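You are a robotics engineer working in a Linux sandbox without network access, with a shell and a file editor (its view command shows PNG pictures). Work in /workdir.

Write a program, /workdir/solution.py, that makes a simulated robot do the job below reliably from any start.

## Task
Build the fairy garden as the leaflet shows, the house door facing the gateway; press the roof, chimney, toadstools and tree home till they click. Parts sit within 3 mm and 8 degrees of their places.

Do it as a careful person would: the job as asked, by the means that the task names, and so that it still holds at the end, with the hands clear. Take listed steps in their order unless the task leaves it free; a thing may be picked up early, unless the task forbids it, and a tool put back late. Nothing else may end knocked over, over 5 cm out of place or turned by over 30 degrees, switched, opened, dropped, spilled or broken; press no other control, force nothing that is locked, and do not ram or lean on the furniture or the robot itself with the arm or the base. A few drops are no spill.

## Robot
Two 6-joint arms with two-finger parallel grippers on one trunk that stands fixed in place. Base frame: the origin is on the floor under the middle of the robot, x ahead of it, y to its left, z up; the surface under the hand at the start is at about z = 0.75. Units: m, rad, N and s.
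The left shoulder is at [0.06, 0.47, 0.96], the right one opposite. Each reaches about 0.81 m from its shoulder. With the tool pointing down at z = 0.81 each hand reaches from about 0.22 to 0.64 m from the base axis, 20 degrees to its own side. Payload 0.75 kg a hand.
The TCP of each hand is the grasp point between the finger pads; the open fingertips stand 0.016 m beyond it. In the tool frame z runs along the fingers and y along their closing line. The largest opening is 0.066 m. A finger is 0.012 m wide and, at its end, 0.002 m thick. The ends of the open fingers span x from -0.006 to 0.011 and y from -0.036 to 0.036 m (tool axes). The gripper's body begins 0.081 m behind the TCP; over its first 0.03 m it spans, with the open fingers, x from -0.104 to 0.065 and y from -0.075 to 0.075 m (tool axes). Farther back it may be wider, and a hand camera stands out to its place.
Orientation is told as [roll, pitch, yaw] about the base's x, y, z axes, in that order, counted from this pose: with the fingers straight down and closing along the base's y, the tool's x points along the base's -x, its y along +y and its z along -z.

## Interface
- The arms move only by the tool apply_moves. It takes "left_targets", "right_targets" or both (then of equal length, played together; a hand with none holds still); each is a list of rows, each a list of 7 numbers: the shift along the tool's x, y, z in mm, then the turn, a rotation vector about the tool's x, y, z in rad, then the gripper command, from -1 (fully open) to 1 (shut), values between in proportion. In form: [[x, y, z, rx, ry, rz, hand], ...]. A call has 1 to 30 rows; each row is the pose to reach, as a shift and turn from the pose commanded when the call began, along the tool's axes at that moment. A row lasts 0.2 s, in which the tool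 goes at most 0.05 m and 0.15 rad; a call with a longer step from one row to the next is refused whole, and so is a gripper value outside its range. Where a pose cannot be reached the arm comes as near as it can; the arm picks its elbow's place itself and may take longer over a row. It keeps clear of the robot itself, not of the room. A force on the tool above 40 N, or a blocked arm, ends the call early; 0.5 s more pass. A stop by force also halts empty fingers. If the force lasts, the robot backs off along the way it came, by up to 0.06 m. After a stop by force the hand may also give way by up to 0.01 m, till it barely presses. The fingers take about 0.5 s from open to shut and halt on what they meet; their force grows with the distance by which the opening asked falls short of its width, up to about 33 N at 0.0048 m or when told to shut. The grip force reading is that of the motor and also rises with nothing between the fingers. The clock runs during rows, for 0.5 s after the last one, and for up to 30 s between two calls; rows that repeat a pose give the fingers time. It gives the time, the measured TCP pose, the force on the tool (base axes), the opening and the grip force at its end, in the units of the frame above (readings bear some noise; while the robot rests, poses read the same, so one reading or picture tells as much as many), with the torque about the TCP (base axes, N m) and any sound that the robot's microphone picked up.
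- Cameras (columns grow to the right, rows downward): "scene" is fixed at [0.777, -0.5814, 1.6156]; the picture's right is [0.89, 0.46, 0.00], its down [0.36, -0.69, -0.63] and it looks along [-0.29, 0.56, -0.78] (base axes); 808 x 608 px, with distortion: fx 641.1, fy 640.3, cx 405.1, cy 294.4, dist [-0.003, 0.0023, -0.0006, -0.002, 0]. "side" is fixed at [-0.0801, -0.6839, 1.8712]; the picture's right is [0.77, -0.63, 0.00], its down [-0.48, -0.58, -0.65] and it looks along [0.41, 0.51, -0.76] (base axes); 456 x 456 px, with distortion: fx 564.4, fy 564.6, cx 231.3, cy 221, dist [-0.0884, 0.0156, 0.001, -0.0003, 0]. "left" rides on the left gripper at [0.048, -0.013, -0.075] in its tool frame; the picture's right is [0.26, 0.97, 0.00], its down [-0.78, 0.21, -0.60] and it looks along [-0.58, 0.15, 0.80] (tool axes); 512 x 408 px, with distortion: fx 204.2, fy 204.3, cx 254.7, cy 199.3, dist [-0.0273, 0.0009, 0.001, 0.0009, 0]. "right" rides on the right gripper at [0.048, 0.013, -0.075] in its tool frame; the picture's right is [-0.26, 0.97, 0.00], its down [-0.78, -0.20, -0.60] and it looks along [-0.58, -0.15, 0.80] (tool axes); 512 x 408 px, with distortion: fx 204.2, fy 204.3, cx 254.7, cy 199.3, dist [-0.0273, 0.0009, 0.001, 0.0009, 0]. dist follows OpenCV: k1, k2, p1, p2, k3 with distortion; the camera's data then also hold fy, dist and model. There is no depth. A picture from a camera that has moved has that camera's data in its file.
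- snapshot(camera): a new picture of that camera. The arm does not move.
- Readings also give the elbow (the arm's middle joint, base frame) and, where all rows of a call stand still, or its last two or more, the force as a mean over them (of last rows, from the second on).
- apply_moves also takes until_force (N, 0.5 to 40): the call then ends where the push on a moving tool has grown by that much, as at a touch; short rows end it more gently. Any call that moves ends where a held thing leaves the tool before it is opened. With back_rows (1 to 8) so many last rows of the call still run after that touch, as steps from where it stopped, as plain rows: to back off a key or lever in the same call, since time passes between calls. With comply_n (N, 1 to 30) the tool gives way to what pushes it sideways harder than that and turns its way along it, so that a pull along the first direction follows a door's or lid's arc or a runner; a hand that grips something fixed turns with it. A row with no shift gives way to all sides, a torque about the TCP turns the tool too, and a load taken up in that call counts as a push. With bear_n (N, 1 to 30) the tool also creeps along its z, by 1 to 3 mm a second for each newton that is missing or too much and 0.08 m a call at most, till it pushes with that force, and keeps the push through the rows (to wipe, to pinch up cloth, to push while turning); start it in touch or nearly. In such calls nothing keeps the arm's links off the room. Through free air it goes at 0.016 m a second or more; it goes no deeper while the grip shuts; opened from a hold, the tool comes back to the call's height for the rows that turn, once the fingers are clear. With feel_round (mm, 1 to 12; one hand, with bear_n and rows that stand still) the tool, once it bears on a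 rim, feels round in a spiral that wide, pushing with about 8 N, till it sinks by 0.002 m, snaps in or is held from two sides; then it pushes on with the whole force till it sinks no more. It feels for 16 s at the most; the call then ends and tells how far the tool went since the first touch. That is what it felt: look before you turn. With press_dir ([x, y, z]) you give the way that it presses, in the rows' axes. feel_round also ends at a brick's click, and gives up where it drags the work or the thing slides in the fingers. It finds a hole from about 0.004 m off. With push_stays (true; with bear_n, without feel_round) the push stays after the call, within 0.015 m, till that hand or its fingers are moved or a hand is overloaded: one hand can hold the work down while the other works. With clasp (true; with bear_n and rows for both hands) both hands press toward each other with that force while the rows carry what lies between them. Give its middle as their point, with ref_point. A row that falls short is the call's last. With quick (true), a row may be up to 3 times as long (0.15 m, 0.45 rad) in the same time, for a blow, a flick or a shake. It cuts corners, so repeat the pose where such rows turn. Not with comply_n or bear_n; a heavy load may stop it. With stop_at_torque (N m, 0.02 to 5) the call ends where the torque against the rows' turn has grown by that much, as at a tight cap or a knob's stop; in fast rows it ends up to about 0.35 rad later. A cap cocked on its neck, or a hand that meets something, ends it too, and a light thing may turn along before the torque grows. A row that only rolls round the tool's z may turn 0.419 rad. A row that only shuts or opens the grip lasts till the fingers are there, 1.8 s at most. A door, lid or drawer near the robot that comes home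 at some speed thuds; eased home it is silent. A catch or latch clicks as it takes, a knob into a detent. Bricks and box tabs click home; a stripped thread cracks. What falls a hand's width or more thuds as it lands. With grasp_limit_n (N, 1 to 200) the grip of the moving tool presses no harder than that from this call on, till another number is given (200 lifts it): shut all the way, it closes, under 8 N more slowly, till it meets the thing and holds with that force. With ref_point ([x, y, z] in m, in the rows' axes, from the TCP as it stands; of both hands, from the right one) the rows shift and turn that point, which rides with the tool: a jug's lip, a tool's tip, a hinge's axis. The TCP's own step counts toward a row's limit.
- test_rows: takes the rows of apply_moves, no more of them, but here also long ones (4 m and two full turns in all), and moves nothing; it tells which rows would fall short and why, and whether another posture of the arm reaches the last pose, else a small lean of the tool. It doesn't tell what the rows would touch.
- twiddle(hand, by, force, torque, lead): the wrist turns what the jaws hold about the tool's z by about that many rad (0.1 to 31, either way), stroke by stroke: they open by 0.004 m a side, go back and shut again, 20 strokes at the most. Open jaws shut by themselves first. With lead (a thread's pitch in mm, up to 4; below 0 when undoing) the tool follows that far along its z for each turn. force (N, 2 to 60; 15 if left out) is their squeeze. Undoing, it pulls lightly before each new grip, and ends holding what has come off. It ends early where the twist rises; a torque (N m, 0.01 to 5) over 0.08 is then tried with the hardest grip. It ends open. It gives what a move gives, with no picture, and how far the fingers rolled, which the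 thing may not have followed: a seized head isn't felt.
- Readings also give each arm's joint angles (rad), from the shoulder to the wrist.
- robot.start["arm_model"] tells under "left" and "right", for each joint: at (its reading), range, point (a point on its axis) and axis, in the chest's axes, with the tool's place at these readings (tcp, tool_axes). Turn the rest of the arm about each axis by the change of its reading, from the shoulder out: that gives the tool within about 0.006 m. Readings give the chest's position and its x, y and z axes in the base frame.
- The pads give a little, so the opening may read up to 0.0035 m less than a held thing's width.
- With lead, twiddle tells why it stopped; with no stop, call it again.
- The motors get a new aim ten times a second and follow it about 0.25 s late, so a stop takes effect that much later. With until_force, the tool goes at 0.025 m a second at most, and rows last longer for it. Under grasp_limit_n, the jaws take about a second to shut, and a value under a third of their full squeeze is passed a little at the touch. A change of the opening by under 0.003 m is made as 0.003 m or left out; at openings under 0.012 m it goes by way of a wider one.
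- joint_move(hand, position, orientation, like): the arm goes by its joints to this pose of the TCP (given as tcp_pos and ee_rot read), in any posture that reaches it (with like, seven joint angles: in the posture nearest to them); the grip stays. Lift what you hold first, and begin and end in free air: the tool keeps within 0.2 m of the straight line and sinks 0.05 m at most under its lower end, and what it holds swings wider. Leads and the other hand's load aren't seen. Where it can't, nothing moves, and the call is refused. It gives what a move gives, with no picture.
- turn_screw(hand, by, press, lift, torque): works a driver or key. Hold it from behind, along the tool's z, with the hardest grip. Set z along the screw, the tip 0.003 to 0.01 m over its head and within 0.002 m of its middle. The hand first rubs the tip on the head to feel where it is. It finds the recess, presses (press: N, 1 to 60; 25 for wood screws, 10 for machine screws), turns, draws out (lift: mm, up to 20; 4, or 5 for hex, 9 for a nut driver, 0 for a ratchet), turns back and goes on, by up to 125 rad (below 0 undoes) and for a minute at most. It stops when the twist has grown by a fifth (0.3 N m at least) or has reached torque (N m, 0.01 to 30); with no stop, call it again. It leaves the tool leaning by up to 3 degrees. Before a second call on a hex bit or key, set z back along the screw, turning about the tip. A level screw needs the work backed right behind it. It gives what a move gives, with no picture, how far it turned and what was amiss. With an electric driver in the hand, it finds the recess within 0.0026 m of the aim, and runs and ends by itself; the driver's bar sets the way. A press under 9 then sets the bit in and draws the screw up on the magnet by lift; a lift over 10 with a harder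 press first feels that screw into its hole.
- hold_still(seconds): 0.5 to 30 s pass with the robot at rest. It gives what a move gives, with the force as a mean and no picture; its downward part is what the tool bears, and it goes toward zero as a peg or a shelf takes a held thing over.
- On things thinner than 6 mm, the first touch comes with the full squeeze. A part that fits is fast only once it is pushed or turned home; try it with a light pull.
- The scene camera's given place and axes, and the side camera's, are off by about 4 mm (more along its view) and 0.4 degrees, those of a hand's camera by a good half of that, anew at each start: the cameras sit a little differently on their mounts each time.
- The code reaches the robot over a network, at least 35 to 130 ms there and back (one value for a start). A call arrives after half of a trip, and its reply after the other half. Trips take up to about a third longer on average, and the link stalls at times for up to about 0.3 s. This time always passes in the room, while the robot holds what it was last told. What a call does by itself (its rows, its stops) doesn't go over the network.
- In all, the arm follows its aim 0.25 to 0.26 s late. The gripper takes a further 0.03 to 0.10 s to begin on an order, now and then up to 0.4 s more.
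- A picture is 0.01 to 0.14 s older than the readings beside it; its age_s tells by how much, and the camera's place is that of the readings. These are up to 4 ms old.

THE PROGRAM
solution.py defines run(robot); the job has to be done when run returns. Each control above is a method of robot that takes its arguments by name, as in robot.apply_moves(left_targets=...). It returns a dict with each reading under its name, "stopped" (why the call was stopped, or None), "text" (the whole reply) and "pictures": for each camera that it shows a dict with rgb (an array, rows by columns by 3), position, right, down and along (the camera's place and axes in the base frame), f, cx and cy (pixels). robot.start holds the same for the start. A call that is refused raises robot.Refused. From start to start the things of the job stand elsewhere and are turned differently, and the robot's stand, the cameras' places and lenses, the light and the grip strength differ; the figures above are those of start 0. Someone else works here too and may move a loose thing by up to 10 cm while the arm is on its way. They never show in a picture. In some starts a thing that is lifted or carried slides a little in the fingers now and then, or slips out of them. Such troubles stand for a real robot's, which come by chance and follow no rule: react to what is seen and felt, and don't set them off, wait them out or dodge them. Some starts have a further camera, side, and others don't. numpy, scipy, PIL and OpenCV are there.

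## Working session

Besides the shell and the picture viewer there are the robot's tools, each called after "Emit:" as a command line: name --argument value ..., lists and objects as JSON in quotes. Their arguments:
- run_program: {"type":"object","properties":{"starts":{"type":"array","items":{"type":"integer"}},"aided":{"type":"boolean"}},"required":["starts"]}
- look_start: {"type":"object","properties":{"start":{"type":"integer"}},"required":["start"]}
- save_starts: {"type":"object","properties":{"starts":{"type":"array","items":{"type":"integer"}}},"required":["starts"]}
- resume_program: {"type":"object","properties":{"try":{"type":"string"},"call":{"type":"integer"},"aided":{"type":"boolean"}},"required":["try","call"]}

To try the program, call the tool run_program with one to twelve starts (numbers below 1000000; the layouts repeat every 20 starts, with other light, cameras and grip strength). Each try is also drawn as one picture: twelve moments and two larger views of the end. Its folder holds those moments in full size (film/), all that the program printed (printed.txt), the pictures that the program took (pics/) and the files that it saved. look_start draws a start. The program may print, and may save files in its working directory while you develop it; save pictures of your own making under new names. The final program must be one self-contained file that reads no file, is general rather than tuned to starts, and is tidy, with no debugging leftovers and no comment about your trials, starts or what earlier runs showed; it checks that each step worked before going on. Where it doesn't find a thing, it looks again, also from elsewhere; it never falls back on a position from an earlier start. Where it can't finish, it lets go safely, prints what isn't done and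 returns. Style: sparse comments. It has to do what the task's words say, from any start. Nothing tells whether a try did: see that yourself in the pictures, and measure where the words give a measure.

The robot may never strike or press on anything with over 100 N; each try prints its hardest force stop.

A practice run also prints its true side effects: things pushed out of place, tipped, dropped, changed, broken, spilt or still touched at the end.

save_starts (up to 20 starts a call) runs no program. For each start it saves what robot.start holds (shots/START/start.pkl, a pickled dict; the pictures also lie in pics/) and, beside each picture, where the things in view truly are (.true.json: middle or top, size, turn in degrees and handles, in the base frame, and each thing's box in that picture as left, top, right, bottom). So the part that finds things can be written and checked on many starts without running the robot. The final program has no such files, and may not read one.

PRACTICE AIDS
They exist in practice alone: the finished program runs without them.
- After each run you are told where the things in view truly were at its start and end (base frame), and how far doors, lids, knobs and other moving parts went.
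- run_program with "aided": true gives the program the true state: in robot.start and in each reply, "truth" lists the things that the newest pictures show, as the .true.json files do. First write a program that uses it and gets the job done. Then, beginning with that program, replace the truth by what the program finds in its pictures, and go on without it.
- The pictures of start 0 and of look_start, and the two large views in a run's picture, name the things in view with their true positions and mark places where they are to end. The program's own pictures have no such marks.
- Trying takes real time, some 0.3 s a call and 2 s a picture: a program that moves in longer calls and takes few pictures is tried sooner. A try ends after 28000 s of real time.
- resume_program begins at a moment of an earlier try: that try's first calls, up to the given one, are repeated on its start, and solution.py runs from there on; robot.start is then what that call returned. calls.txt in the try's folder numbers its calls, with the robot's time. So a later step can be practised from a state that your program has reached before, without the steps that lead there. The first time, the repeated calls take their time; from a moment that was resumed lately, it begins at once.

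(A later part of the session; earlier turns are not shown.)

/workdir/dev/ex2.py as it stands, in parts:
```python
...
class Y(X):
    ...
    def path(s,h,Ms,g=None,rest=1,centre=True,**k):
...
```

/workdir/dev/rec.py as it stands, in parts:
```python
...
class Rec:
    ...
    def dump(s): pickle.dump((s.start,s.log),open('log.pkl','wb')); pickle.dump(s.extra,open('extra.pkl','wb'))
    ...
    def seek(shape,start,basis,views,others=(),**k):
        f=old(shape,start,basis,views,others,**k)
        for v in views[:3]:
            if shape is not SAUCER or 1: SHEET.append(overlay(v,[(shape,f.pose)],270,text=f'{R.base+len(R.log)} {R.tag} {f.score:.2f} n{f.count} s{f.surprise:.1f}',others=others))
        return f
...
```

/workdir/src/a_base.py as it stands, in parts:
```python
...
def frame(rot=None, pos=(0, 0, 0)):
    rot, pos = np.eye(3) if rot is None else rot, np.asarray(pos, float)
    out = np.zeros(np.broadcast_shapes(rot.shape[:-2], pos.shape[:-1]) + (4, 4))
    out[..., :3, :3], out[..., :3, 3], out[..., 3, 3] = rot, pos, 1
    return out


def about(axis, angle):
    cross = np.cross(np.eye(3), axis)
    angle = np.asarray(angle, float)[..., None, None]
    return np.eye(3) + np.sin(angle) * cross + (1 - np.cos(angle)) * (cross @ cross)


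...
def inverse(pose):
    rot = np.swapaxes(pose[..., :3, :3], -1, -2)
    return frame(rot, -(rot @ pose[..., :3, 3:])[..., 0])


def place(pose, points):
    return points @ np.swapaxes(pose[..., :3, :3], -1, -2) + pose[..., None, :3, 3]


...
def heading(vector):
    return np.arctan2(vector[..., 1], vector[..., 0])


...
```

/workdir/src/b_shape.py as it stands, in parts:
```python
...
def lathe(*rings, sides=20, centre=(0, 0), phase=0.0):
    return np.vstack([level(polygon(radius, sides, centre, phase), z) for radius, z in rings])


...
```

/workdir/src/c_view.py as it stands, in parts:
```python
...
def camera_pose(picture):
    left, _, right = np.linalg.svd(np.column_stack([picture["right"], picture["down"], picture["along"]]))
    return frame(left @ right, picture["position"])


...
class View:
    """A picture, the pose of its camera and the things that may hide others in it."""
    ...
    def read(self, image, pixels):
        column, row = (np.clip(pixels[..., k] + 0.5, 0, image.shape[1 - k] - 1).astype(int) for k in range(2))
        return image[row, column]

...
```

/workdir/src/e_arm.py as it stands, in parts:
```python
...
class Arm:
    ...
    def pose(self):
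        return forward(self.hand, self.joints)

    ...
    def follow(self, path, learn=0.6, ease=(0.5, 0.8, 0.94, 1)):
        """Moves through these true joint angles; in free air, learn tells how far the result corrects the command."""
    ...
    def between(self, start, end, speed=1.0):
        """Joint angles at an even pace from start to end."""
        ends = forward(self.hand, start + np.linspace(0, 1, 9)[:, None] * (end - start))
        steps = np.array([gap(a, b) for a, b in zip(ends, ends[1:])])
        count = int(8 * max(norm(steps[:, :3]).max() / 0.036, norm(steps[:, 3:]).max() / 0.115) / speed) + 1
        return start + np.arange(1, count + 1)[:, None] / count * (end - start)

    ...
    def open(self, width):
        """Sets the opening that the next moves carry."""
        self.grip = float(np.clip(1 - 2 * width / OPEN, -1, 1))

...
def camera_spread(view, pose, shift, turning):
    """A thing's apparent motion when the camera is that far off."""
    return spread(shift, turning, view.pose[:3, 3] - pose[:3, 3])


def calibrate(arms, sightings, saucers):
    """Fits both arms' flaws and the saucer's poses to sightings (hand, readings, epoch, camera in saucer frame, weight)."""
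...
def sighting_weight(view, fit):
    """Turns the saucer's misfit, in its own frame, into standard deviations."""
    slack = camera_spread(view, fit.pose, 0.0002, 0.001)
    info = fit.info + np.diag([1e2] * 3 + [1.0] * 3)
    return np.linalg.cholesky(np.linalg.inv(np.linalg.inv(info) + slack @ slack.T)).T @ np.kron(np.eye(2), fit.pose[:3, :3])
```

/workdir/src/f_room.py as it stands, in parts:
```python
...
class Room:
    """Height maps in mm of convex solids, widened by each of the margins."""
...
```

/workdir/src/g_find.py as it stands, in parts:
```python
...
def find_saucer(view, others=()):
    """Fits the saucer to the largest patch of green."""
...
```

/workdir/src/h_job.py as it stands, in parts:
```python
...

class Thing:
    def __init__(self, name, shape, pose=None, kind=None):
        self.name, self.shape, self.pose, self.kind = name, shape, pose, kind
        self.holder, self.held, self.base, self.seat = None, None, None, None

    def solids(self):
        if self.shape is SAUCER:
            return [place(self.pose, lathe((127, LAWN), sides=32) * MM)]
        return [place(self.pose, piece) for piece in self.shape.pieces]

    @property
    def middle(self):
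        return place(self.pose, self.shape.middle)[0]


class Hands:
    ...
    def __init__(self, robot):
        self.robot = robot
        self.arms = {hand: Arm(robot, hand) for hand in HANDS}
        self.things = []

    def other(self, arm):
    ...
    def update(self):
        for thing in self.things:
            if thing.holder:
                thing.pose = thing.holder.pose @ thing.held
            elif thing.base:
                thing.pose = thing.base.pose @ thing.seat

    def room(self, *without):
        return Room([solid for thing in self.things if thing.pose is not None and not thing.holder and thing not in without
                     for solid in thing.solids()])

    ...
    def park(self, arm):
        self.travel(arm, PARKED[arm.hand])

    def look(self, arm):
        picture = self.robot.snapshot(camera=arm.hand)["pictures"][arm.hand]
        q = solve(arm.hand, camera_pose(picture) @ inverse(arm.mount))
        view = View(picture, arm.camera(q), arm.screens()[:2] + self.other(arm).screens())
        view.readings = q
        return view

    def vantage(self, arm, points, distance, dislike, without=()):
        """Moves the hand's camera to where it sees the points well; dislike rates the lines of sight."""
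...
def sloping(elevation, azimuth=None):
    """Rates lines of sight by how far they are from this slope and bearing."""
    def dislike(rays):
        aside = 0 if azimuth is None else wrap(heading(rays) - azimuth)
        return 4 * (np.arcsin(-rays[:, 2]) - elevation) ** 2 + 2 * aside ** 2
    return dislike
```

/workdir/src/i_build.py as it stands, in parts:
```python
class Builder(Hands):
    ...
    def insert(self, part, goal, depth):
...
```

```bash
cd /workdir/src; python - <<'E'
s=open('h_job.py').read()
s=s.replace('''        self.things = []
''','''        self.things, self.unknown = [], UNSEEN
''')
s=s.replace('''        return Room([solid for thing in self.things if thing.pose is not None and not thing.holder and thing not in without
                     for solid in thing.solids()])''','''        standing = [thing for thing in self.things if thing.pose is not None and not thing.holder and thing not in without]
        return Room(self.unknown + [solid for thing in standing for solid in thing.solids()])''')
s=s.replace('''class Thing:''','''UNSEEN = [box((0.2, 0.9), (-0.7, 0.7), [TABLE + 0.1]), box((0.68, 0.9), (-0.35, 0.4), [2])]


class Thing:''')
open('h_job.py','w').write(s)
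E
cd ../dev; cat > exp2.py <<'E'
from rec import *
def opening(R):
    B=Builder(R); arms=B.arms; B.views=[]
    for a in arms.values(): a.follow(a.between(a.joints,PARKED[a.hand]))
    p=R.snapshot(camera='scene')['pictures']['scene']; B.scene=View(p,camera_pose(p)); f=find_saucer(B.scene); print('saucer',f.score)
    S=[frame(about(Z,heading(f.pose[:3,0])),[*f.pose[:2,3],TABLE])]; B.saucer=Thing('saucer',SAUCER,S[0]); B.things.append(B.saucer); sg=[]
    for h,a in arms.items():
        n=0; az0=heading(S[0][:3,3]-SHOULDER[h]); R.tag='calib'
        for d,el,az in ((0.3,1.0,0),(0.22,0.7,0.9),(0.2,1.2,0.5),(0.2,0.6,0),(0.2,1.2,-0.5),(0.22,0.7,-0.9)):
            if not B.vantage(a,place(S[0],lathe((0.06,0.036),sides=6)),d,sloping(el,az0+az)): print('no vantage'); continue
            v=B.look(a); f=seek(SAUCER,S[0],camera_spread(v,S[0],*((0.01,0.05) if n==0 else (0.004,0.015))),[v]); print(h,a.q,round(f.score,2),f.count)
            if f.score>0.6 and f.count>60: n+=1; sg.append((h,v.readings,0,inverse(f.pose)@v.pose,sighting_weight(v,f))); S,r=calibrate(arms,sg,S); B.saucer.pose=S[0]
        R.tag='survey'; side=1 if h=='left' else -1
        for x,y in ((0.62,0.2),(0.62,0.42),(0.36,0.42),(0.36,0.14)):
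            if B.vantage(a,np.array([[x,side*y,TABLE+0.02]]),0.23,sloping(1.2),[B.saucer]): B.look(a)
        B.park(a)
    R.extra.update(S=S,sg=sg,flaws={h:a.flaws for h,a in arms.items()})
    return B
E
cat > /workdir/solution.py <<'E'
import sys; sys.path.insert(0,'/workdir/dev')
from exp2 import *
def run(robot):
    R=Rec(robot)
    try: opening(R)
    finally: R.dump()
E
cd /workdir; python -c "import solution"
```

```text
(no output)
```

Emit:
run_program --starts '[20,21,22,23,24,25,26,27,28,29]' --aided true

```text
start 20: the program ran to its end; ended at 68 s after 45 calls; force stops 0; side effects: none; picture: runs/013_start20/film.png
truly, at the start (base frame, m): garden saucer middle [0.539, 0.013, 0.767], turned -94.0 degrees; pot house middle [0.506, -0.404, 0.777], turned -88.0 degrees; round stepping stone middle [0.436, -0.342, 0.758], turned 97.0 degrees; square stepping stone middle [0.556, -0.168, 0.758], turned -123.0 degrees; three-sided stepping stone middle [0.507, -0.161, 0.758], turned 79.0 degrees; little flower pot middle [0.708, -0.285, 0.769], turned 154.0 degrees; fence panel middle [0.422, 0.335, 0.78], turned -93.0 degrees; fence panel middle [0.467, 0.333, 0.78], turned -93.0 degrees; fence panel middle [0.512, 0.331, 0.78], turned -93.0 degrees; garden gateway middle [0.557, 0.329, 0.798], turned -93.0 degrees; house roof middle [0.426, -0.239, 0.768], turned 21.0 degrees; chimney middle [0.354, 0.378, 0.756], turned 162.0 degrees; tall stalk middle [0.626, 0.196, 0.757], turned 53.0 degrees; red toadstool cap middle [0.358, -0.066, 0.76], turned -125.0 degrees; short stalk middle [0.628, 0.397, 0.757], turned -4.0 degrees; orange toadstool cap middle [0.268, -0.263, 0.759], turned -140.0 degrees
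truly, at the end (base frame, m): garden saucer middle [0.539, 0.013, 0.767], turned -94.0 degrees; pot house middle [0.506, -0.404, 0.777], turned -88.0 degrees; round stepping stone middle [0.436, -0.342, 0.758], turned 97.0 degrees; square stepping stone middle [0.556, -0.168, 0.758], turned -123.0 degrees; three-sided stepping stone middle [0.507, -0.161, 0.758], turned 79.0 degrees; little flower pot middle [0.708, -0.285, 0.769], turned 154.0 degrees; fence panel middle [0.422, 0.335, 0.78], turned -93.0 degrees; fence panel middle [0.467, 0.333, 0.78], turned -93.0 degrees; fence panel middle [0.512, 0.331, 0.78], turned -93.0 degrees; garden gateway middle [0.557, 0.329, 0.798], turned -93.0 degrees; house roof middle [0.426, -0.239, 0.768], turned 21.0 degrees; chimney middle [0.354, 0.378, 0.756], turned 162.0 degrees; tall stalk middle [0.626, 0.196, 0.757], turned 53.0 degrees; red toadstool cap middle [0.358, -0.066, 0.76], turned -125.0 degrees; short stalk middle [0.628, 0.397, 0.757], turned -4.0 degrees; orange toadstool cap middle [0.268, -0.263, 0.759], turned -140.0 degrees
saucer 0.9364795599520442
left [-0.74  0.35  1.46 -0.05  0.75  0.07] 0.95 136
left [-1.07  0.66  1.3   0.9   0.94 -1.54] 0.94 167
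left [-0.89  0.67  1.17  0.45  0.84 -0.87] 0.94 147
left [-0.74  0.62  1.28 -0.04  0.66  0.05] 0.94 176
left [-0.6   0.74  1.05 -0.45  0.92  0.88] 0.94 172
left [-0.44  0.77  1.11 -0.84  1.03  1.48] 0.93 174
right [ 0.77  0.37  1.42  0.02  0.76 -0.03] 0.94 133
right [ 0.48  0.84  0.98  0.82  1.04 -1.38] 0.92 163
right [ 0.64  0.84  0.88  0.41  0.97 -0.8 ] 0.92 167
right [0.77 0.69 1.15 0.   0.71 0.01] 0.93 169
right [ 0.92  0.76  1.01 -0.43  0.92  0.86] 0.94 165
right [ 1.09  0.76  1.14 -0.86  0.99  1.51] 0.94 173

start 21: the program ran to its end; ended at 74 s after 45 calls; force stops 0; side effects: none; picture: runs/013_start21/film.png
truly, at the start (base frame, m): garden saucer middle [0.366, 0.008, 0.767], turned 179.0 degrees; pot house middle [0.617, -0.259, 0.777], turned 76.0 degrees; round stepping stone middle [0.518, -0.163, 0.758], turned -68.0 degrees; square stepping stone middle [0.344, 0.173, 0.758], turned -131.0 degrees; three-sided stepping stone middle [0.325, -0.312, 0.758], turned -96.0 degrees; little flower pot middle [0.742, -0.253, 0.769], turned -139.0 degrees; fence panel middle [0.452, 0.365, 0.78], turned -92.0 degrees; fence panel middle [0.497, 0.363, 0.78], turned -92.0 degrees; fence panel middle [0.542, 0.362, 0.78], turned -92.0 degrees; garden gateway middle [0.587, 0.36, 0.798], turned -92.0 degrees; house roof middle [0.579, -0.055, 0.773], turned 65.0 degrees; chimney middle [0.506, 0.451, 0.756], turned 57.0 degrees; tall stalk middle [0.663, 0.282, 0.757], turned -15.0 degrees; red toadstool cap middle [0.414, -0.182, 0.76], turned 136.0 degrees; short stalk middle [0.371, 0.38, 0.757], turned -162.0 degrees; orange toadstool cap middle [0.656, -0.396, 0.759], turned 147.0 degrees
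truly, at the end (base frame, m): garden saucer middle [0.366, 0.008, 0.767], turned 179.0 degrees; pot house middle [0.617, -0.259, 0.777], turned 76.0 degrees; round stepping stone middle [0.518, -0.163, 0.758], turned -68.0 degrees; square stepping stone middle [0.344, 0.173, 0.758], turned -131.0 degrees; three-sided stepping stone middle [0.325, -0.312, 0.758], turned -96.0 degrees; little flower pot middle [0.742, -0.253, 0.769], turned -139.0 degrees; fence panel middle [0.452, 0.365, 0.78], turned -92.0 degrees; fence panel middle [0.497, 0.363, 0.78], turned -92.0 degrees; fence panel middle [0.542, 0.362, 0.78], turned -92.0 degrees; garden gateway middle [0.587, 0.36, 0.798], turned -92.0 degrees; house roof middle [0.579, -0.055, 0.773], turned 65.0 degrees; chimney middle [0.506, 0.451, 0.756], turned 57.0 degrees; tall stalk middle [0.663, 0.282, 0.757], turned -15.0 degrees; red toadstool cap middle [0.414, -0.182, 0.76], turned 136.0 degrees; short stalk middle [0.371, 0.38, 0.757], turned -162.0 degrees; orange toadstool cap middle [0.656, -0.396, 0.759], turned 147.0 degrees
saucer 0.9357456566818225
left [-0.92  0.21  1.53 -0.05  1.04  0.15] 0.93 129
left [-1.41  0.48  1.62  0.95  1.07 -1.82] 0.92 162
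left [-1.08  0.46  1.47  0.27  0.88 -0.58] 0.92 147
left [-1.05  0.29  1.83  0.35  0.45 -0.4 ] 0.93 162
left [-0.92  0.48  1.43 -0.14  0.88  0.57] 0.93 152
left [-0.59  0.47  1.65 -0.92  0.97  1.88] 0.92 150
right [ 0.97  0.25  1.47  0.04  1.05 -0.08] 0.93 150
right [ 0.6   0.5   1.59  0.97  0.95 -1.71] 0.92 178
right [ 0.9   0.57  1.28  0.27  0.99 -0.73] 0.92 168
right [ 0.88  0.36  1.71  0.46  0.54 -0.7 ] 0.92 195
right [ 1.07  0.5   1.39 -0.23  0.91  0.7 ] 0.92 164
right [ 1.42  0.55  1.51 -0.89  1.1   1.89] 0.91 163

start 22: the program ran to its end; ended at 69 s after 45 calls; force stops 0; side effects: none; picture: runs/013_start22/film.png
truly, at the start (base frame, m): garden saucer middle [0.545, 0.04, 0.767], turned -90.0 degrees; pot house middle [0.39, -0.376, 0.777], turned 60.0 degrees; round stepping stone middle [0.403, -0.165, 0.758], turned -168.0 degrees; square stepping stone middle [0.471, -0.336, 0.758], turned -114.0 degrees; three-sided stepping stone middle [0.374, -0.112, 0.758], turned 67.0 degrees; little flower pot middle [0.632, -0.289, 0.769], turned -145.0 degrees; fence panel middle [0.45, 0.34, 0.78], turned -90.0 degrees; fence panel middle [0.495, 0.34, 0.78], turned -90.0 degrees; fence panel middle [0.54, 0.34, 0.78], turned -90.0 degrees; garden gateway middle [0.585, 0.34, 0.798], turned -90.0 degrees; house roof middle [0.613, -0.146, 0.771], turned 2.0 degrees; chimney middle [0.638, 0.206, 0.756], turned -124.0 degrees; tall stalk middle [0.379, 0.17, 0.757], turned 103.0 degrees; red toadstool cap middle [0.435, -0.239, 0.76], turned -95.0 degrees; short stalk middle [0.592, 0.416, 0.757], turned 179.0 degrees; orange toadstool cap middle [0.492, -0.217, 0.759], turned 163.0 degrees
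truly, at the end (base frame, m): garden saucer middle [0.545, 0.04, 0.767], turned -90.0 degrees; pot house middle [0.39, -0.376, 0.777], turned 60.0 degrees; round stepping stone middle [0.403, -0.165, 0.758], turned -168.0 degrees; square stepping stone middle [0.471, -0.336, 0.758], turned -114.0 degrees; three-sided stepping stone middle [0.374, -0.112, 0.758], turned 67.0 degrees; little flower pot middle [0.632, -0.289, 0.769], turned -145.0 degrees; fence panel middle [0.45, 0.34, 0.78], turned -90.0 degrees; fence panel middle [0.495, 0.34, 0.78], turned -90.0 degrees; fence panel middle [0.54, 0.34, 0.78], turned -90.0 degrees; garden gateway middle [0.585, 0.34, 0.798], turned -90.0 degrees; house roof middle [0.613, -0.146, 0.771], turned 2.0 degrees; chimney middle [0.638, 0.206, 0.756], turned -124.0 degrees; tall stalk middle [0.379, 0.17, 0.757], turned 103.0 degrees; red toadstool cap middle [0.435, -0.239, 0.76], turned -95.0 degrees; short stalk middle [0.592, 0.416, 0.757], turned 179.0 degrees; orange toadstool cap middle [0.492, -0.217, 0.759], turned 163.0 degrees
saucer 0.933270925449063
left [-0.67  0.29  1.54 -0.1   0.73  0.17] 0.94 135
left [-1.07  0.79  1.06  0.86  1.2  -1.58] 0.93 158
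left [-0.78  0.84  0.78  0.19  1.2  -0.49] 0.94 146
left [-0.68  0.58  1.36 -0.09  0.62  0.22] 0.94 189
left [-0.61  0.63  1.27 -0.34  0.74  0.69] 0.94 177
left [-0.38  0.76  1.11 -0.85  1.08  1.6 ] 0.93 176
right [ 0.79  0.47  1.26 -0.01  0.83  0.  ] 0.93 133
right [ 0.55  0.94  0.78  0.71  1.09 -1.26] 0.92 163
right [ 0.75  0.85  0.87  0.16  0.86 -0.4 ] 0.91 167
right [ 0.82  0.8   0.95 -0.06  0.8   0.01] 0.92 160
right [ 0.89  0.81  0.93 -0.31  0.84  0.46] 0.92 153
right [ 1.12  0.87  0.91 -0.86  1.07  1.4 ] 0.93 155

start 23: the program ran to its end; ended at 72 s after 45 calls; force stops 0; side effects: none; picture: runs/013_start23/film.png
truly, at the start (base frame, m): garden saucer middle [0.422, 0.027, 0.767], turned 179.0 degrees; pot house middle [0.635, -0.353, 0.777], turned -107.0 degrees; round stepping stone middle [0.451, -0.4, 0.758], turned -108.0 degrees; square stepping stone middle [0.692, -0.265, 0.758], turned -166.0 degrees; three-sided stepping stone middle [0.582, -0.115, 0.758], turned -72.0 degrees; little flower pot middle [0.422, -0.145, 0.769], turned -88.0 degrees; fence panel middle [0.443, 0.366, 0.78], turned -92.0 degrees; fence panel middle [0.488, 0.364, 0.78], turned -92.0 degrees; fence panel middle [0.533, 0.363, 0.78], turned -92.0 degrees; garden gateway middle [0.578, 0.362, 0.798], turned -92.0 degrees; house roof middle [0.451, -0.262, 0.768], turned -73.0 degrees; chimney middle [0.384, 0.378, 0.756], turned -92.0 degrees; tall stalk middle [0.685, 0.312, 0.757], turned -143.0 degrees; red toadstool cap middle [0.334, -0.158, 0.76], turned 133.0 degrees; short stalk middle [0.646, 0.059, 0.757], turned 121.0 degrees; orange toadstool cap middle [0.336, -0.234, 0.759], turned 90.0 degrees
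truly, at the end (base frame, m): garden saucer middle [0.422, 0.027, 0.767], turned 179.0 degrees; pot house middle [0.635, -0.353, 0.777], turned -107.0 degrees; round stepping stone middle [0.451, -0.4, 0.758], turned -108.0 degrees; square stepping stone middle [0.692, -0.265, 0.758], turned -166.0 degrees; three-sided stepping stone middle [0.582, -0.115, 0.758], turned -72.0 degrees; little flower pot middle [0.422, -0.145, 0.769], turned -88.0 degrees; fence panel middle [0.443, 0.366, 0.78], turned -92.0 degrees; fence panel middle [0.488, 0.364, 0.78], turned -92.0 degrees; fence panel middle [0.533, 0.363, 0.78], turned -92.0 degrees; garden gateway middle [0.578, 0.362, 0.798], turned -92.0 degrees; house roof middle [0.451, -0.262, 0.768], turned -73.0 degrees; chimney middle [0.384, 0.378, 0.756], turned -92.0 degrees; tall stalk middle [0.685, 0.312, 0.757], turned -143.0 degrees; red toadstool cap middle [0.334, -0.158, 0.76], turned 133.0 degrees; short stalk middle [0.646, 0.059, 0.757], turned 121.0 degrees; orange toadstool cap middle [0.336, -0.234, 0.759], turned 90.0 degrees
saucer 0.751792863900433
left [-0.89  0.26  1.46  0.04  1.06 -0.12] 0.94 119
left [-1.26  0.46  1.66  0.93  1.   -1.83] 0.9 174
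left [-0.96  0.54  1.31  0.26  1.04 -0.87] 0.92 147
left [-0.97  0.36  1.71  0.43  0.61 -0.82] 0.92 155
left [-0.78  0.57  1.26 -0.23  1.03  0.56] 0.92 141
left [-0.47  0.6   1.41 -0.92  1.14  1.71] 0.93 149
right [ 0.84  0.21  1.66  0.18  0.7  -0.3 ] 0.92 132
right [ 0.56  0.68  1.24  0.91  1.12 -1.65] 0.92 179
right [ 0.85  0.72  1.    0.21  1.1  -0.52] 0.91 172
right [ 0.87  0.48  1.52  0.22  0.59 -0.32] 0.91 186
right [ 0.97  0.68  1.08 -0.14  1.08  0.5 ] 0.92 165
right [ 1.29  0.65  1.33 -0.85  1.12  1.68] 0.91 163

start 24: the program ran to its end; ended at 69 s after 45 calls; force stops 0; side effects: none; picture: runs/013_start24/film.png
truly, at the start (base frame, m): garden saucer middle [0.578, 0.046, 0.767], turned -91.0 degrees; pot house middle [0.592, -0.295, 0.777], turned 40.0 degrees; round stepping stone middle [0.481, -0.398, 0.758], turned -4.0 degrees; square stepping stone middle [0.58, -0.384, 0.758], turned -108.0 degrees; three-sided stepping stone middle [0.414, -0.181, 0.758], turned 111.0 degrees; little flower pot middle [0.543, -0.143, 0.769], turned 106.0 degrees; fence panel middle [0.368, 0.349, 0.78], turned -96.0 degrees; fence panel middle [0.413, 0.344, 0.78], turned -96.0 degrees; fence panel middle [0.458, 0.339, 0.78], turned -96.0 degrees; garden gateway middle [0.502, 0.335, 0.798], turned -96.0 degrees; house roof middle [0.359, -0.05, 0.768], turned 178.0 degrees; chimney middle [0.367, 0.091, 0.756], turned 105.0 degrees; tall stalk middle [0.7, 0.31, 0.757], turned -26.0 degrees; red toadstool cap middle [0.313, -0.197, 0.76], turned -154.0 degrees; short stalk middle [0.34, 0.419, 0.757], turned 99.0 degrees; orange toadstool cap middle [0.469, -0.19, 0.759], turned 37.0 degrees
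truly, at the end (base frame, m): garden saucer middle [0.578, 0.046, 0.767], turned -91.0 degrees; pot house middle [0.592, -0.295, 0.777], turned 40.0 degrees; round stepping stone middle [0.481, -0.398, 0.758], turned -4.0 degrees; square stepping stone middle [0.58, -0.384, 0.758], turned -108.0 degrees; three-sided stepping stone middle [0.414, -0.181, 0.758], turned 111.0 degrees; little flower pot middle [0.543, -0.143, 0.769], turned 106.0 degrees; fence panel middle [0.368, 0.349, 0.78], turned -96.0 degrees; fence panel middle [0.413, 0.344, 0.78], turned -96.0 degrees; fence panel middle [0.458, 0.339, 0.78], turned -96.0 degrees; garden gateway middle [0.502, 0.335, 0.798], turned -96.0 degrees; house roof middle [0.359, -0.05, 0.768], turned 178.0 degrees; chimney middle [0.367, 0.091, 0.756], turned 105.0 degrees; tall stalk middle [0.7, 0.31, 0.757], turned -26.0 degrees; red toadstool cap middle [0.313, -0.197, 0.76], turned -154.0 degrees; short stalk middle [0.34, 0.419, 0.757], turned 99.0 degrees; orange toadstool cap middle [0.469, -0.19, 0.759], turned 37.0 degrees
saucer 0.9384147571521766
left [-0.6   0.36  1.44 -0.15  0.77  0.26] 0.91 142
left [-1.01  0.82  1.    0.82  1.16 -1.56] 0.89 164
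left [-0.85  0.77  1.02  0.5   0.98 -1.08] 0.87 152
left [-0.71  0.63  1.26  0.16  0.66 -0.32] 0.88 157
left [-0.56  0.69  1.14 -0.36  0.79  0.64] 0.88 165
left [-0.35  0.86  0.93 -0.82  1.15  1.45] 0.87 174
right [ 0.77  0.58  1.08  0.02  0.89 -0.01] 0.93 129
right [ 0.56  0.84  0.97  0.69  0.84 -1.13] 0.93 158
right [ 0.58  0.93  0.85  0.67  0.87 -1.09] 0.92 169
right [ 0.66  0.8   1.1   0.51  0.59 -0.77] 0.93 177
right [ 0.96  0.86  0.98 -0.74  0.82  1.05] 0.93 154
right [ 0.97  0.8   1.06 -0.75  0.82  1.09] 0.92 169

start 25: the program ran to its end; ended at 68 s after 44 calls; force stops 0; side effects: none; picture: runs/013_start25/film.png
truly, at the start (base frame, m): garden saucer middle [0.545, 0.09, 0.767], turned -90.0 degrees; pot house middle [0.715, -0.307, 0.777], turned -48.0 degrees; round stepping stone middle [0.383, -0.226, 0.758], turned -165.0 degrees; square stepping stone middle [0.492, -0.107, 0.758], turned -6.0 degrees; three-sided stepping stone middle [0.512, -0.238, 0.758], turned 20.0 degrees; little flower pot middle [0.584, -0.175, 0.769], turned -87.0 degrees; fence panel middle [0.424, 0.398, 0.78], turned -79.0 degrees; fence panel middle [0.468, 0.407, 0.78], turned -79.0 degrees; fence panel middle [0.513, 0.415, 0.78], turned -79.0 degrees; garden gateway middle [0.557, 0.423, 0.798], turned -79.0 degrees; house roof middle [0.662, -0.2, 0.768], turned -161.0 degrees; chimney middle [0.392, 0.459, 0.757], turned 124.0 degrees; tall stalk middle [0.368, 0.023, 0.757], turned 55.0 degrees; red toadstool cap middle [0.554, -0.103, 0.76], turned -68.0 degrees; short stalk middle [0.486, 0.242, 0.757], turned 146.0 degrees; orange toadstool cap middle [0.423, -0.131, 0.759], turned -52.0 degrees
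truly, at the end (base frame, m): garden saucer middle [0.545, 0.09, 0.767], turned -90.0 degrees; pot house middle [0.715, -0.307, 0.777], turned -48.0 degrees; round stepping stone middle [0.383, -0.226, 0.758], turned -165.0 degrees; square stepping stone middle [0.492, -0.107, 0.758], turned -6.0 degrees; three-sided stepping stone middle [0.512, -0.238, 0.758], turned 20.0 degrees; little flower pot middle [0.584, -0.175, 0.769], turned -87.0 degrees; fence panel middle [0.424, 0.398, 0.78], turned -79.0 degrees; fence panel middle [0.468, 0.407, 0.78], turned -79.0 degrees; fence panel middle [0.513, 0.415, 0.78], turned -79.0 degrees; garden gateway middle [0.557, 0.423, 0.798], turned -79.0 degrees; house roof middle [0.662, -0.2, 0.768], turned -161.0 degrees; chimney middle [0.392, 0.459, 0.757], turned 124.0 degrees; tall stalk middle [0.368, 0.023, 0.757], turned 55.0 degrees; red toadstool cap middle [0.554, -0.103, 0.76], turned -68.0 degrees; short stalk middle [0.486, 0.242, 0.757], turned 146.0 degrees; orange toadstool cap middle [0.423, -0.131, 0.759], turned -52.0 degrees
saucer 0.9198477568241199
left [-0.56  0.22  1.65 -0.18  0.71  0.33] 0.94 139
left [-1.03  0.63  1.35  0.92  1.07 -1.68] 0.94 158
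left [-0.76  0.71  1.01  0.3   1.13 -0.83] 0.93 147
left [-0.7   0.47  1.55  0.2   0.54 -0.28] 0.94 169
left [-0.6   0.71  1.02 -0.15  1.06  0.52] 0.94 164
left [-0.31  0.69  1.25 -0.84  1.09  1.65] 0.93 184
right [ 0.87  0.59  1.06 -0.06  0.9   0.11] 0.91 134
right [ 0.65  0.82  1.01  0.73  0.74 -1.05] 0.9 159
right [ 0.66  0.88  0.93  0.72  0.73 -1.03] 0.9 161
right [ 0.66  0.88  0.93  0.72  0.73 -1.03] 0.9 161
right [ 0.93  0.86  0.73 -0.22  1.    0.46] 0.92 142
right [ 1.06  0.84  0.97 -0.7   0.85  1.14] 0.91 167

start 26: the program ran to its end; ended at 69 s after 45 calls; force stops 0; side effects: none; picture: runs/013_start26/film.png
truly, at the start (base frame, m): garden saucer middle [0.541, 0.053, 0.767], turned -92.0 degrees; pot house middle [0.621, -0.237, 0.777], turned -85.0 degrees; round stepping stone middle [0.735, -0.29, 0.758], turned 21.0 degrees; square stepping stone middle [0.426, -0.228, 0.758], turned 105.0 degrees; three-sided stepping stone middle [0.397, -0.137, 0.758], turned -64.0 degrees; little flower pot middle [0.334, -0.068, 0.769], turned -14.0 degrees; fence panel middle [0.392, 0.347, 0.78], turned -88.0 degrees; fence panel middle [0.437, 0.348, 0.78], turned -88.0 degrees; fence panel middle [0.482, 0.35, 0.78], turned -88.0 degrees; garden gateway middle [0.527, 0.351, 0.798], turned -88.0 degrees; house roof middle [0.648, -0.131, 0.773], turned 135.0 degrees; chimney middle [0.691, 0.277, 0.756], turned -68.0 degrees; tall stalk middle [0.5, 0.435, 0.757], turned -34.0 degrees; red toadstool cap middle [0.411, -0.321, 0.76], turned 135.0 degrees; short stalk middle [0.345, 0.084, 0.757], turned -33.0 degrees; orange toadstool cap middle [0.515, -0.26, 0.759], turned 77.0 degrees
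truly, at the end (base frame, m): garden saucer middle [0.541, 0.053, 0.767], turned -92.0 degrees; pot house middle [0.621, -0.237, 0.777], turned -85.0 degrees; round stepping stone middle [0.735, -0.29, 0.758], turned 21.0 degrees; square stepping stone middle [0.426, -0.228, 0.758], turned 105.0 degrees; three-sided stepping stone middle [0.397, -0.137, 0.758], turned -64.0 degrees; little flower pot middle [0.334, -0.068, 0.769], turned -14.0 degrees; fence panel middle [0.392, 0.347, 0.78], turned -88.0 degrees; fence panel middle [0.437, 0.348, 0.78], turned -88.0 degrees; fence panel middle [0.482, 0.35, 0.78], turned -88.0 degrees; garden gateway middle [0.527, 0.351, 0.798], turned -88.0 degrees; house roof middle [0.648, -0.131, 0.773], turned 135.0 degrees; chimney middle [0.691, 0.277, 0.756], turned -68.0 degrees; tall stalk middle [0.5, 0.435, 0.757], turned -34.0 degrees; red toadstool cap middle [0.411, -0.321, 0.76], turned 135.0 degrees; short stalk middle [0.345, 0.084, 0.757], turned -33.0 degrees; orange toadstool cap middle [0.515, -0.26, 0.759], turned 77.0 degrees
saucer 0.9442031898886786
left [-0.66  0.25  1.61 -0.11  0.7   0.18] 0.94 140
left [-1.05  0.72  1.19  0.83  1.16 -1.7 ] 0.94 162
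left [-0.76  0.76  0.94  0.19  1.12 -0.64] 0.93 144
left [-0.75  0.54  1.43  0.21  0.61 -0.44] 0.94 151
left [-0.64  0.8   0.86 -0.16  1.15  0.37] 0.94 161
left [-0.36  0.73  1.18 -0.87  1.07  1.5 ] 0.94 172
right [ 0.82  0.5   1.21 -0.02  0.85  0.05] 0.93 121
right [ 0.53  0.95  0.77  0.79  1.11 -1.26] 0.91 170
right [ 0.73  0.9   0.77  0.24  0.97 -0.37] 0.91 168
right [0.8  0.85 0.86 0.01 0.91 0.05] 0.92 171
right [ 0.87  0.87  0.8  -0.21  0.97  0.46] 0.93 155
right [ 1.02  0.74  1.17 -0.77  0.83  1.25] 0.93 165

start 27: the program ran to its end; ended at 64 s after 45 calls; force stops 0; side effects: none; picture: runs/013_start27/film.png
truly, at the start (base frame, m): garden saucer middle [0.556, 0.056, 0.767], turned -91.0 degrees; pot house middle [0.73, -0.238, 0.777], turned -10.0 degrees; round stepping stone middle [0.343, -0.174, 0.758], turned -155.0 degrees; square stepping stone middle [0.427, -0.115, 0.758], turned -125.0 degrees; three-sided stepping stone middle [0.341, -0.024, 0.758], turned -78.0 degrees; little flower pot middle [0.273, -0.043, 0.769], turned 77.0 degrees; fence panel middle [0.468, 0.336, 0.78], turned -93.0 degrees; fence panel middle [0.513, 0.334, 0.78], turned -93.0 degrees; fence panel middle [0.558, 0.331, 0.78], turned -93.0 degrees; garden gateway middle [0.603, 0.329, 0.798], turned -93.0 degrees; house roof middle [0.537, -0.226, 0.777], turned -60.0 degrees; chimney middle [0.469, 0.433, 0.756], turned 54.0 degrees; tall stalk middle [0.343, 0.144, 0.757], turned -73.0 degrees; red toadstool cap middle [0.338, -0.297, 0.76], turned -15.0 degrees; short stalk middle [0.376, 0.25, 0.757], turned -174.0 degrees; orange toadstool cap middle [0.641, -0.282, 0.759], turned 38.0 degrees
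truly, at the end (base frame, m): garden saucer middle [0.556, 0.056, 0.767], turned -91.0 degrees; pot house middle [0.73, -0.238, 0.777], turned -10.0 degrees; round stepping stone middle [0.343, -0.174, 0.758], turned -155.0 degrees; square stepping stone middle [0.427, -0.115, 0.758], turned -125.0 degrees; three-sided stepping stone middle [0.341, -0.024, 0.758], turned -78.0 degrees; little flower pot middle [0.273, -0.043, 0.769], turned 77.0 degrees; fence panel middle [0.468, 0.336, 0.78], turned -93.0 degrees; fence panel middle [0.513, 0.334, 0.78], turned -93.0 degrees; fence panel middle [0.558, 0.331, 0.78], turned -93.0 degrees; garden gateway middle [0.603, 0.329, 0.798], turned -93.0 degrees; house roof middle [0.537, -0.226, 0.777], turned -60.0 degrees; chimney middle [0.469, 0.433, 0.756], turned 54.0 degrees; tall stalk middle [0.343, 0.144, 0.757], turned -73.0 degrees; red toadstool cap middle [0.338, -0.297, 0.76], turned -15.0 degrees; short stalk middle [0.376, 0.25, 0.757], turned -174.0 degrees; orange toadstool cap middle [0.641, -0.282, 0.759], turned 38.0 degrees
saucer 0.2250711963677234
left [-0.73  0.53  1.16 -0.05  0.86  0.08] 0.33 118
left [-1.03  0.87  0.91  0.8   1.04 -1.34] 0.35 157
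left [-0.81  0.86  0.84  0.2   0.89 -0.36] 0.15 186
left [-0.74  0.86  0.86 -0.04  0.86  0.07] 0.18 187
left [-0.67  0.92  0.72 -0.24  0.96  0.46] 0.15 200
left [-0.52  0.8   1.06 -0.77  0.82  1.19] 0.18 205
right [ 0.65  0.41  1.36  0.11  0.8  -0.18] 0.24 131
right [ 0.44  0.7   1.23  0.85  0.83 -1.35] 0.31 166
right [ 0.59  0.76  1.02  0.32  0.85 -0.6 ] 0.24 167
right [ 0.67  0.72  1.11  0.09  0.74 -0.17] 0.27 159
right [ 0.81  0.75  1.04 -0.38  0.88  0.73] 0.24 159
right [ 0.98  0.71  1.22 -0.86  0.91  1.43] 0.25 171

start 28: the program ran to its end; ended at 72 s after 45 calls; force stops 0; side effects: none; picture: runs/013_start28/film.png
truly, at the start (base frame, m): garden saucer middle [0.545, 0.09, 0.767], turned -90.0 degrees; pot house middle [0.567, -0.245, 0.777], turned 136.0 degrees; round stepping stone middle [0.353, -0.082, 0.758], turned -157.0 degrees; square stepping stone middle [0.463, -0.314, 0.758], turned -70.0 degrees; three-sided stepping stone middle [0.451, -0.104, 0.758], turned 13.0 degrees; little flower pot middle [0.344, -0.156, 0.769], turned -83.0 degrees; fence panel middle [0.49, 0.39, 0.78], turned -93.0 degrees; fence panel middle [0.535, 0.388, 0.78], turned -93.0 degrees; fence panel middle [0.58, 0.385, 0.78], turned -93.0 degrees; garden gateway middle [0.625, 0.383, 0.798], turned -93.0 degrees; house roof middle [0.545, -0.116, 0.768], turned -101.0 degrees; chimney middle [0.397, 0.086, 0.756], turned 112.0 degrees; tall stalk middle [0.394, 0.154, 0.757], turned -41.0 degrees; red toadstool cap middle [0.433, -0.242, 0.76], turned 40.0 degrees; short stalk middle [0.424, 0.253, 0.757], turned 2.0 degrees; orange toadstool cap middle [0.679, -0.301, 0.759], turned -139.0 degrees
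truly, at the end (base frame, m): garden saucer middle [0.545, 0.09, 0.767], turned -90.0 degrees; pot house middle [0.567, -0.245, 0.777], turned 136.0 degrees; round stepping stone middle [0.353, -0.082, 0.758], turned -157.0 degrees; square stepping stone middle [0.463, -0.314, 0.758], turned -70.0 degrees; three-sided stepping stone middle [0.451, -0.104, 0.758], turned 13.0 degrees; little flower pot middle [0.344, -0.156, 0.769], turned -83.0 degrees; fence panel middle [0.49, 0.39, 0.78], turned -93.0 degrees; fence panel middle [0.535, 0.388, 0.78], turned -93.0 degrees; fence panel middle [0.58, 0.385, 0.78], turned -93.0 degrees; garden gateway middle [0.625, 0.383, 0.798], turned -93.0 degrees; house roof middle [0.545, -0.116, 0.768], turned -101.0 degrees; chimney middle [0.397, 0.086, 0.756], turned 112.0 degrees; tall stalk middle [0.394, 0.154, 0.757], turned -41.0 degrees; red toadstool cap middle [0.433, -0.242, 0.76], turned 40.0 degrees; short stalk middle [0.424, 0.253, 0.757], turned 2.0 degrees; orange toadstool cap middle [0.679, -0.301, 0.759], turned -139.0 degrees
saucer 0.941818206930377
left [-0.57  0.18  1.7  -0.19  0.69  0.33] 0.95 138
left [-1.01  0.64  1.36  0.89  1.09 -1.71] 0.94 162
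left [-0.73  0.74  0.97  0.25  1.2  -0.83] 0.93 144
left [-0.67  0.49  1.52  0.14  0.59 -0.27] 0.94 167
left [-0.57  0.74  0.97 -0.19  1.14  0.51] 0.94 164
left [-0.29  0.73  1.18 -0.87  1.17  1.62] 0.93 184
right [ 0.86  0.65  0.95 -0.04  0.95  0.09] 0.92 127
right [ 0.66  0.82  0.99  0.69  0.79 -1.06] 0.9 154
right [ 0.66  0.9   0.89  0.67  0.8  -1.04] 0.9 162
right [ 0.75  0.79  1.12  0.46  0.52 -0.64] 0.91 168
right [ 1.04  0.92  0.85 -0.7   0.9   1.06] 0.91 153
right [ 1.06  0.86  0.94 -0.73  0.89  1.11] 0.91 160

start 29: the program ran to its end; ended at 67 s after 45 calls; force stops 0; side effects: none; picture: runs/013_start29/film.png
truly, at the start (base frame, m): garden saucer middle [0.555, 0.026, 0.767], turned -90.0 degrees; pot house middle [0.475, -0.407, 0.777], turned 87.0 degrees; round stepping stone middle [0.267, -0.169, 0.758], turned -149.0 degrees; square stepping stone middle [0.562, -0.258, 0.758], turned -145.0 degrees; three-sided stepping stone middle [0.345, -0.067, 0.758], turned 52.0 degrees; little flower pot middle [0.509, -0.313, 0.769], turned 21.0 degrees; fence panel middle [0.439, 0.357, 0.78], turned -93.0 degrees; fence panel middle [0.484, 0.354, 0.78], turned -93.0 degrees; fence panel middle [0.529, 0.352, 0.78], turned -93.0 degrees; garden gateway middle [0.574, 0.35, 0.798], turned -93.0 degrees; house roof middle [0.658, -0.161, 0.772], turned 85.0 degrees; chimney middle [0.365, 0.284, 0.756], turned -109.0 degrees; tall stalk middle [0.45, 0.412, 0.757], turned 77.0 degrees; red toadstool cap middle [0.477, -0.145, 0.76], turned -120.0 degrees; short stalk middle [0.607, 0.205, 0.757], turned 140.0 degrees; orange toadstool cap middle [0.383, 0.054, 0.759], turned -55.0 degrees
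truly, at the end (base frame, m): garden saucer middle [0.555, 0.026, 0.767], turned -90.0 degrees; pot house middle [0.475, -0.407, 0.777], turned 87.0 degrees; round stepping stone middle [0.267, -0.169, 0.758], turned -149.0 degrees; square stepping stone middle [0.562, -0.258, 0.758], turned -145.0 degrees; three-sided stepping stone middle [0.345, -0.067, 0.758], turned 52.0 degrees; little flower pot middle [0.509, -0.313, 0.769], turned 21.0 degrees; fence panel middle [0.439, 0.357, 0.78], turned -93.0 degrees; fence panel middle [0.484, 0.354, 0.78], turned -93.0 degrees; fence panel middle [0.529, 0.352, 0.78], turned -93.0 degrees; garden gateway middle [0.574, 0.35, 0.798], turned -93.0 degrees; house roof middle [0.658, -0.161, 0.772], turned 85.0 degrees; chimney middle [0.365, 0.284, 0.756], turned -109.0 degrees; tall stalk middle [0.45, 0.412, 0.757], turned 77.0 degrees; red toadstool cap middle [0.477, -0.145, 0.76], turned -120.0 degrees; short stalk middle [0.607, 0.205, 0.757], turned 140.0 degrees; orange toadstool cap middle [0.383, 0.054, 0.759], turned -55.0 degrees
saucer 0.9373716886237025
left [-0.65  0.35  1.46 -0.11  0.76  0.18] 0.92 149
left [-1.06  0.85  0.93  0.78  1.2  -1.59] 0.9 145
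left [-0.82  0.67  1.18  0.33  0.77 -0.82] 0.91 150
left [-0.75  0.61  1.3   0.12  0.61 -0.38] 0.91 167
left [-0.59  0.65  1.21 -0.43  0.71  0.6 ] 0.91 172
left [-0.37  0.8   1.03 -0.92  1.05  1.47] 0.9 177
right [ 0.78  0.5   1.21  0.01  0.85 -0.01] 0.91 129
right [ 0.57  0.75  1.14  0.73  0.76 -1.22] 0.89 128
right [ 0.73  0.85  0.87  0.15  0.88 -0.47] 0.91 162
right [ 0.8   0.81  0.95 -0.09  0.8  -0.03] 0.9 158
right [ 0.88  0.82  0.92 -0.34  0.85  0.41] 0.91 155
right [ 1.1   0.87  0.93 -0.9   1.05  1.35] 0.91 154
```

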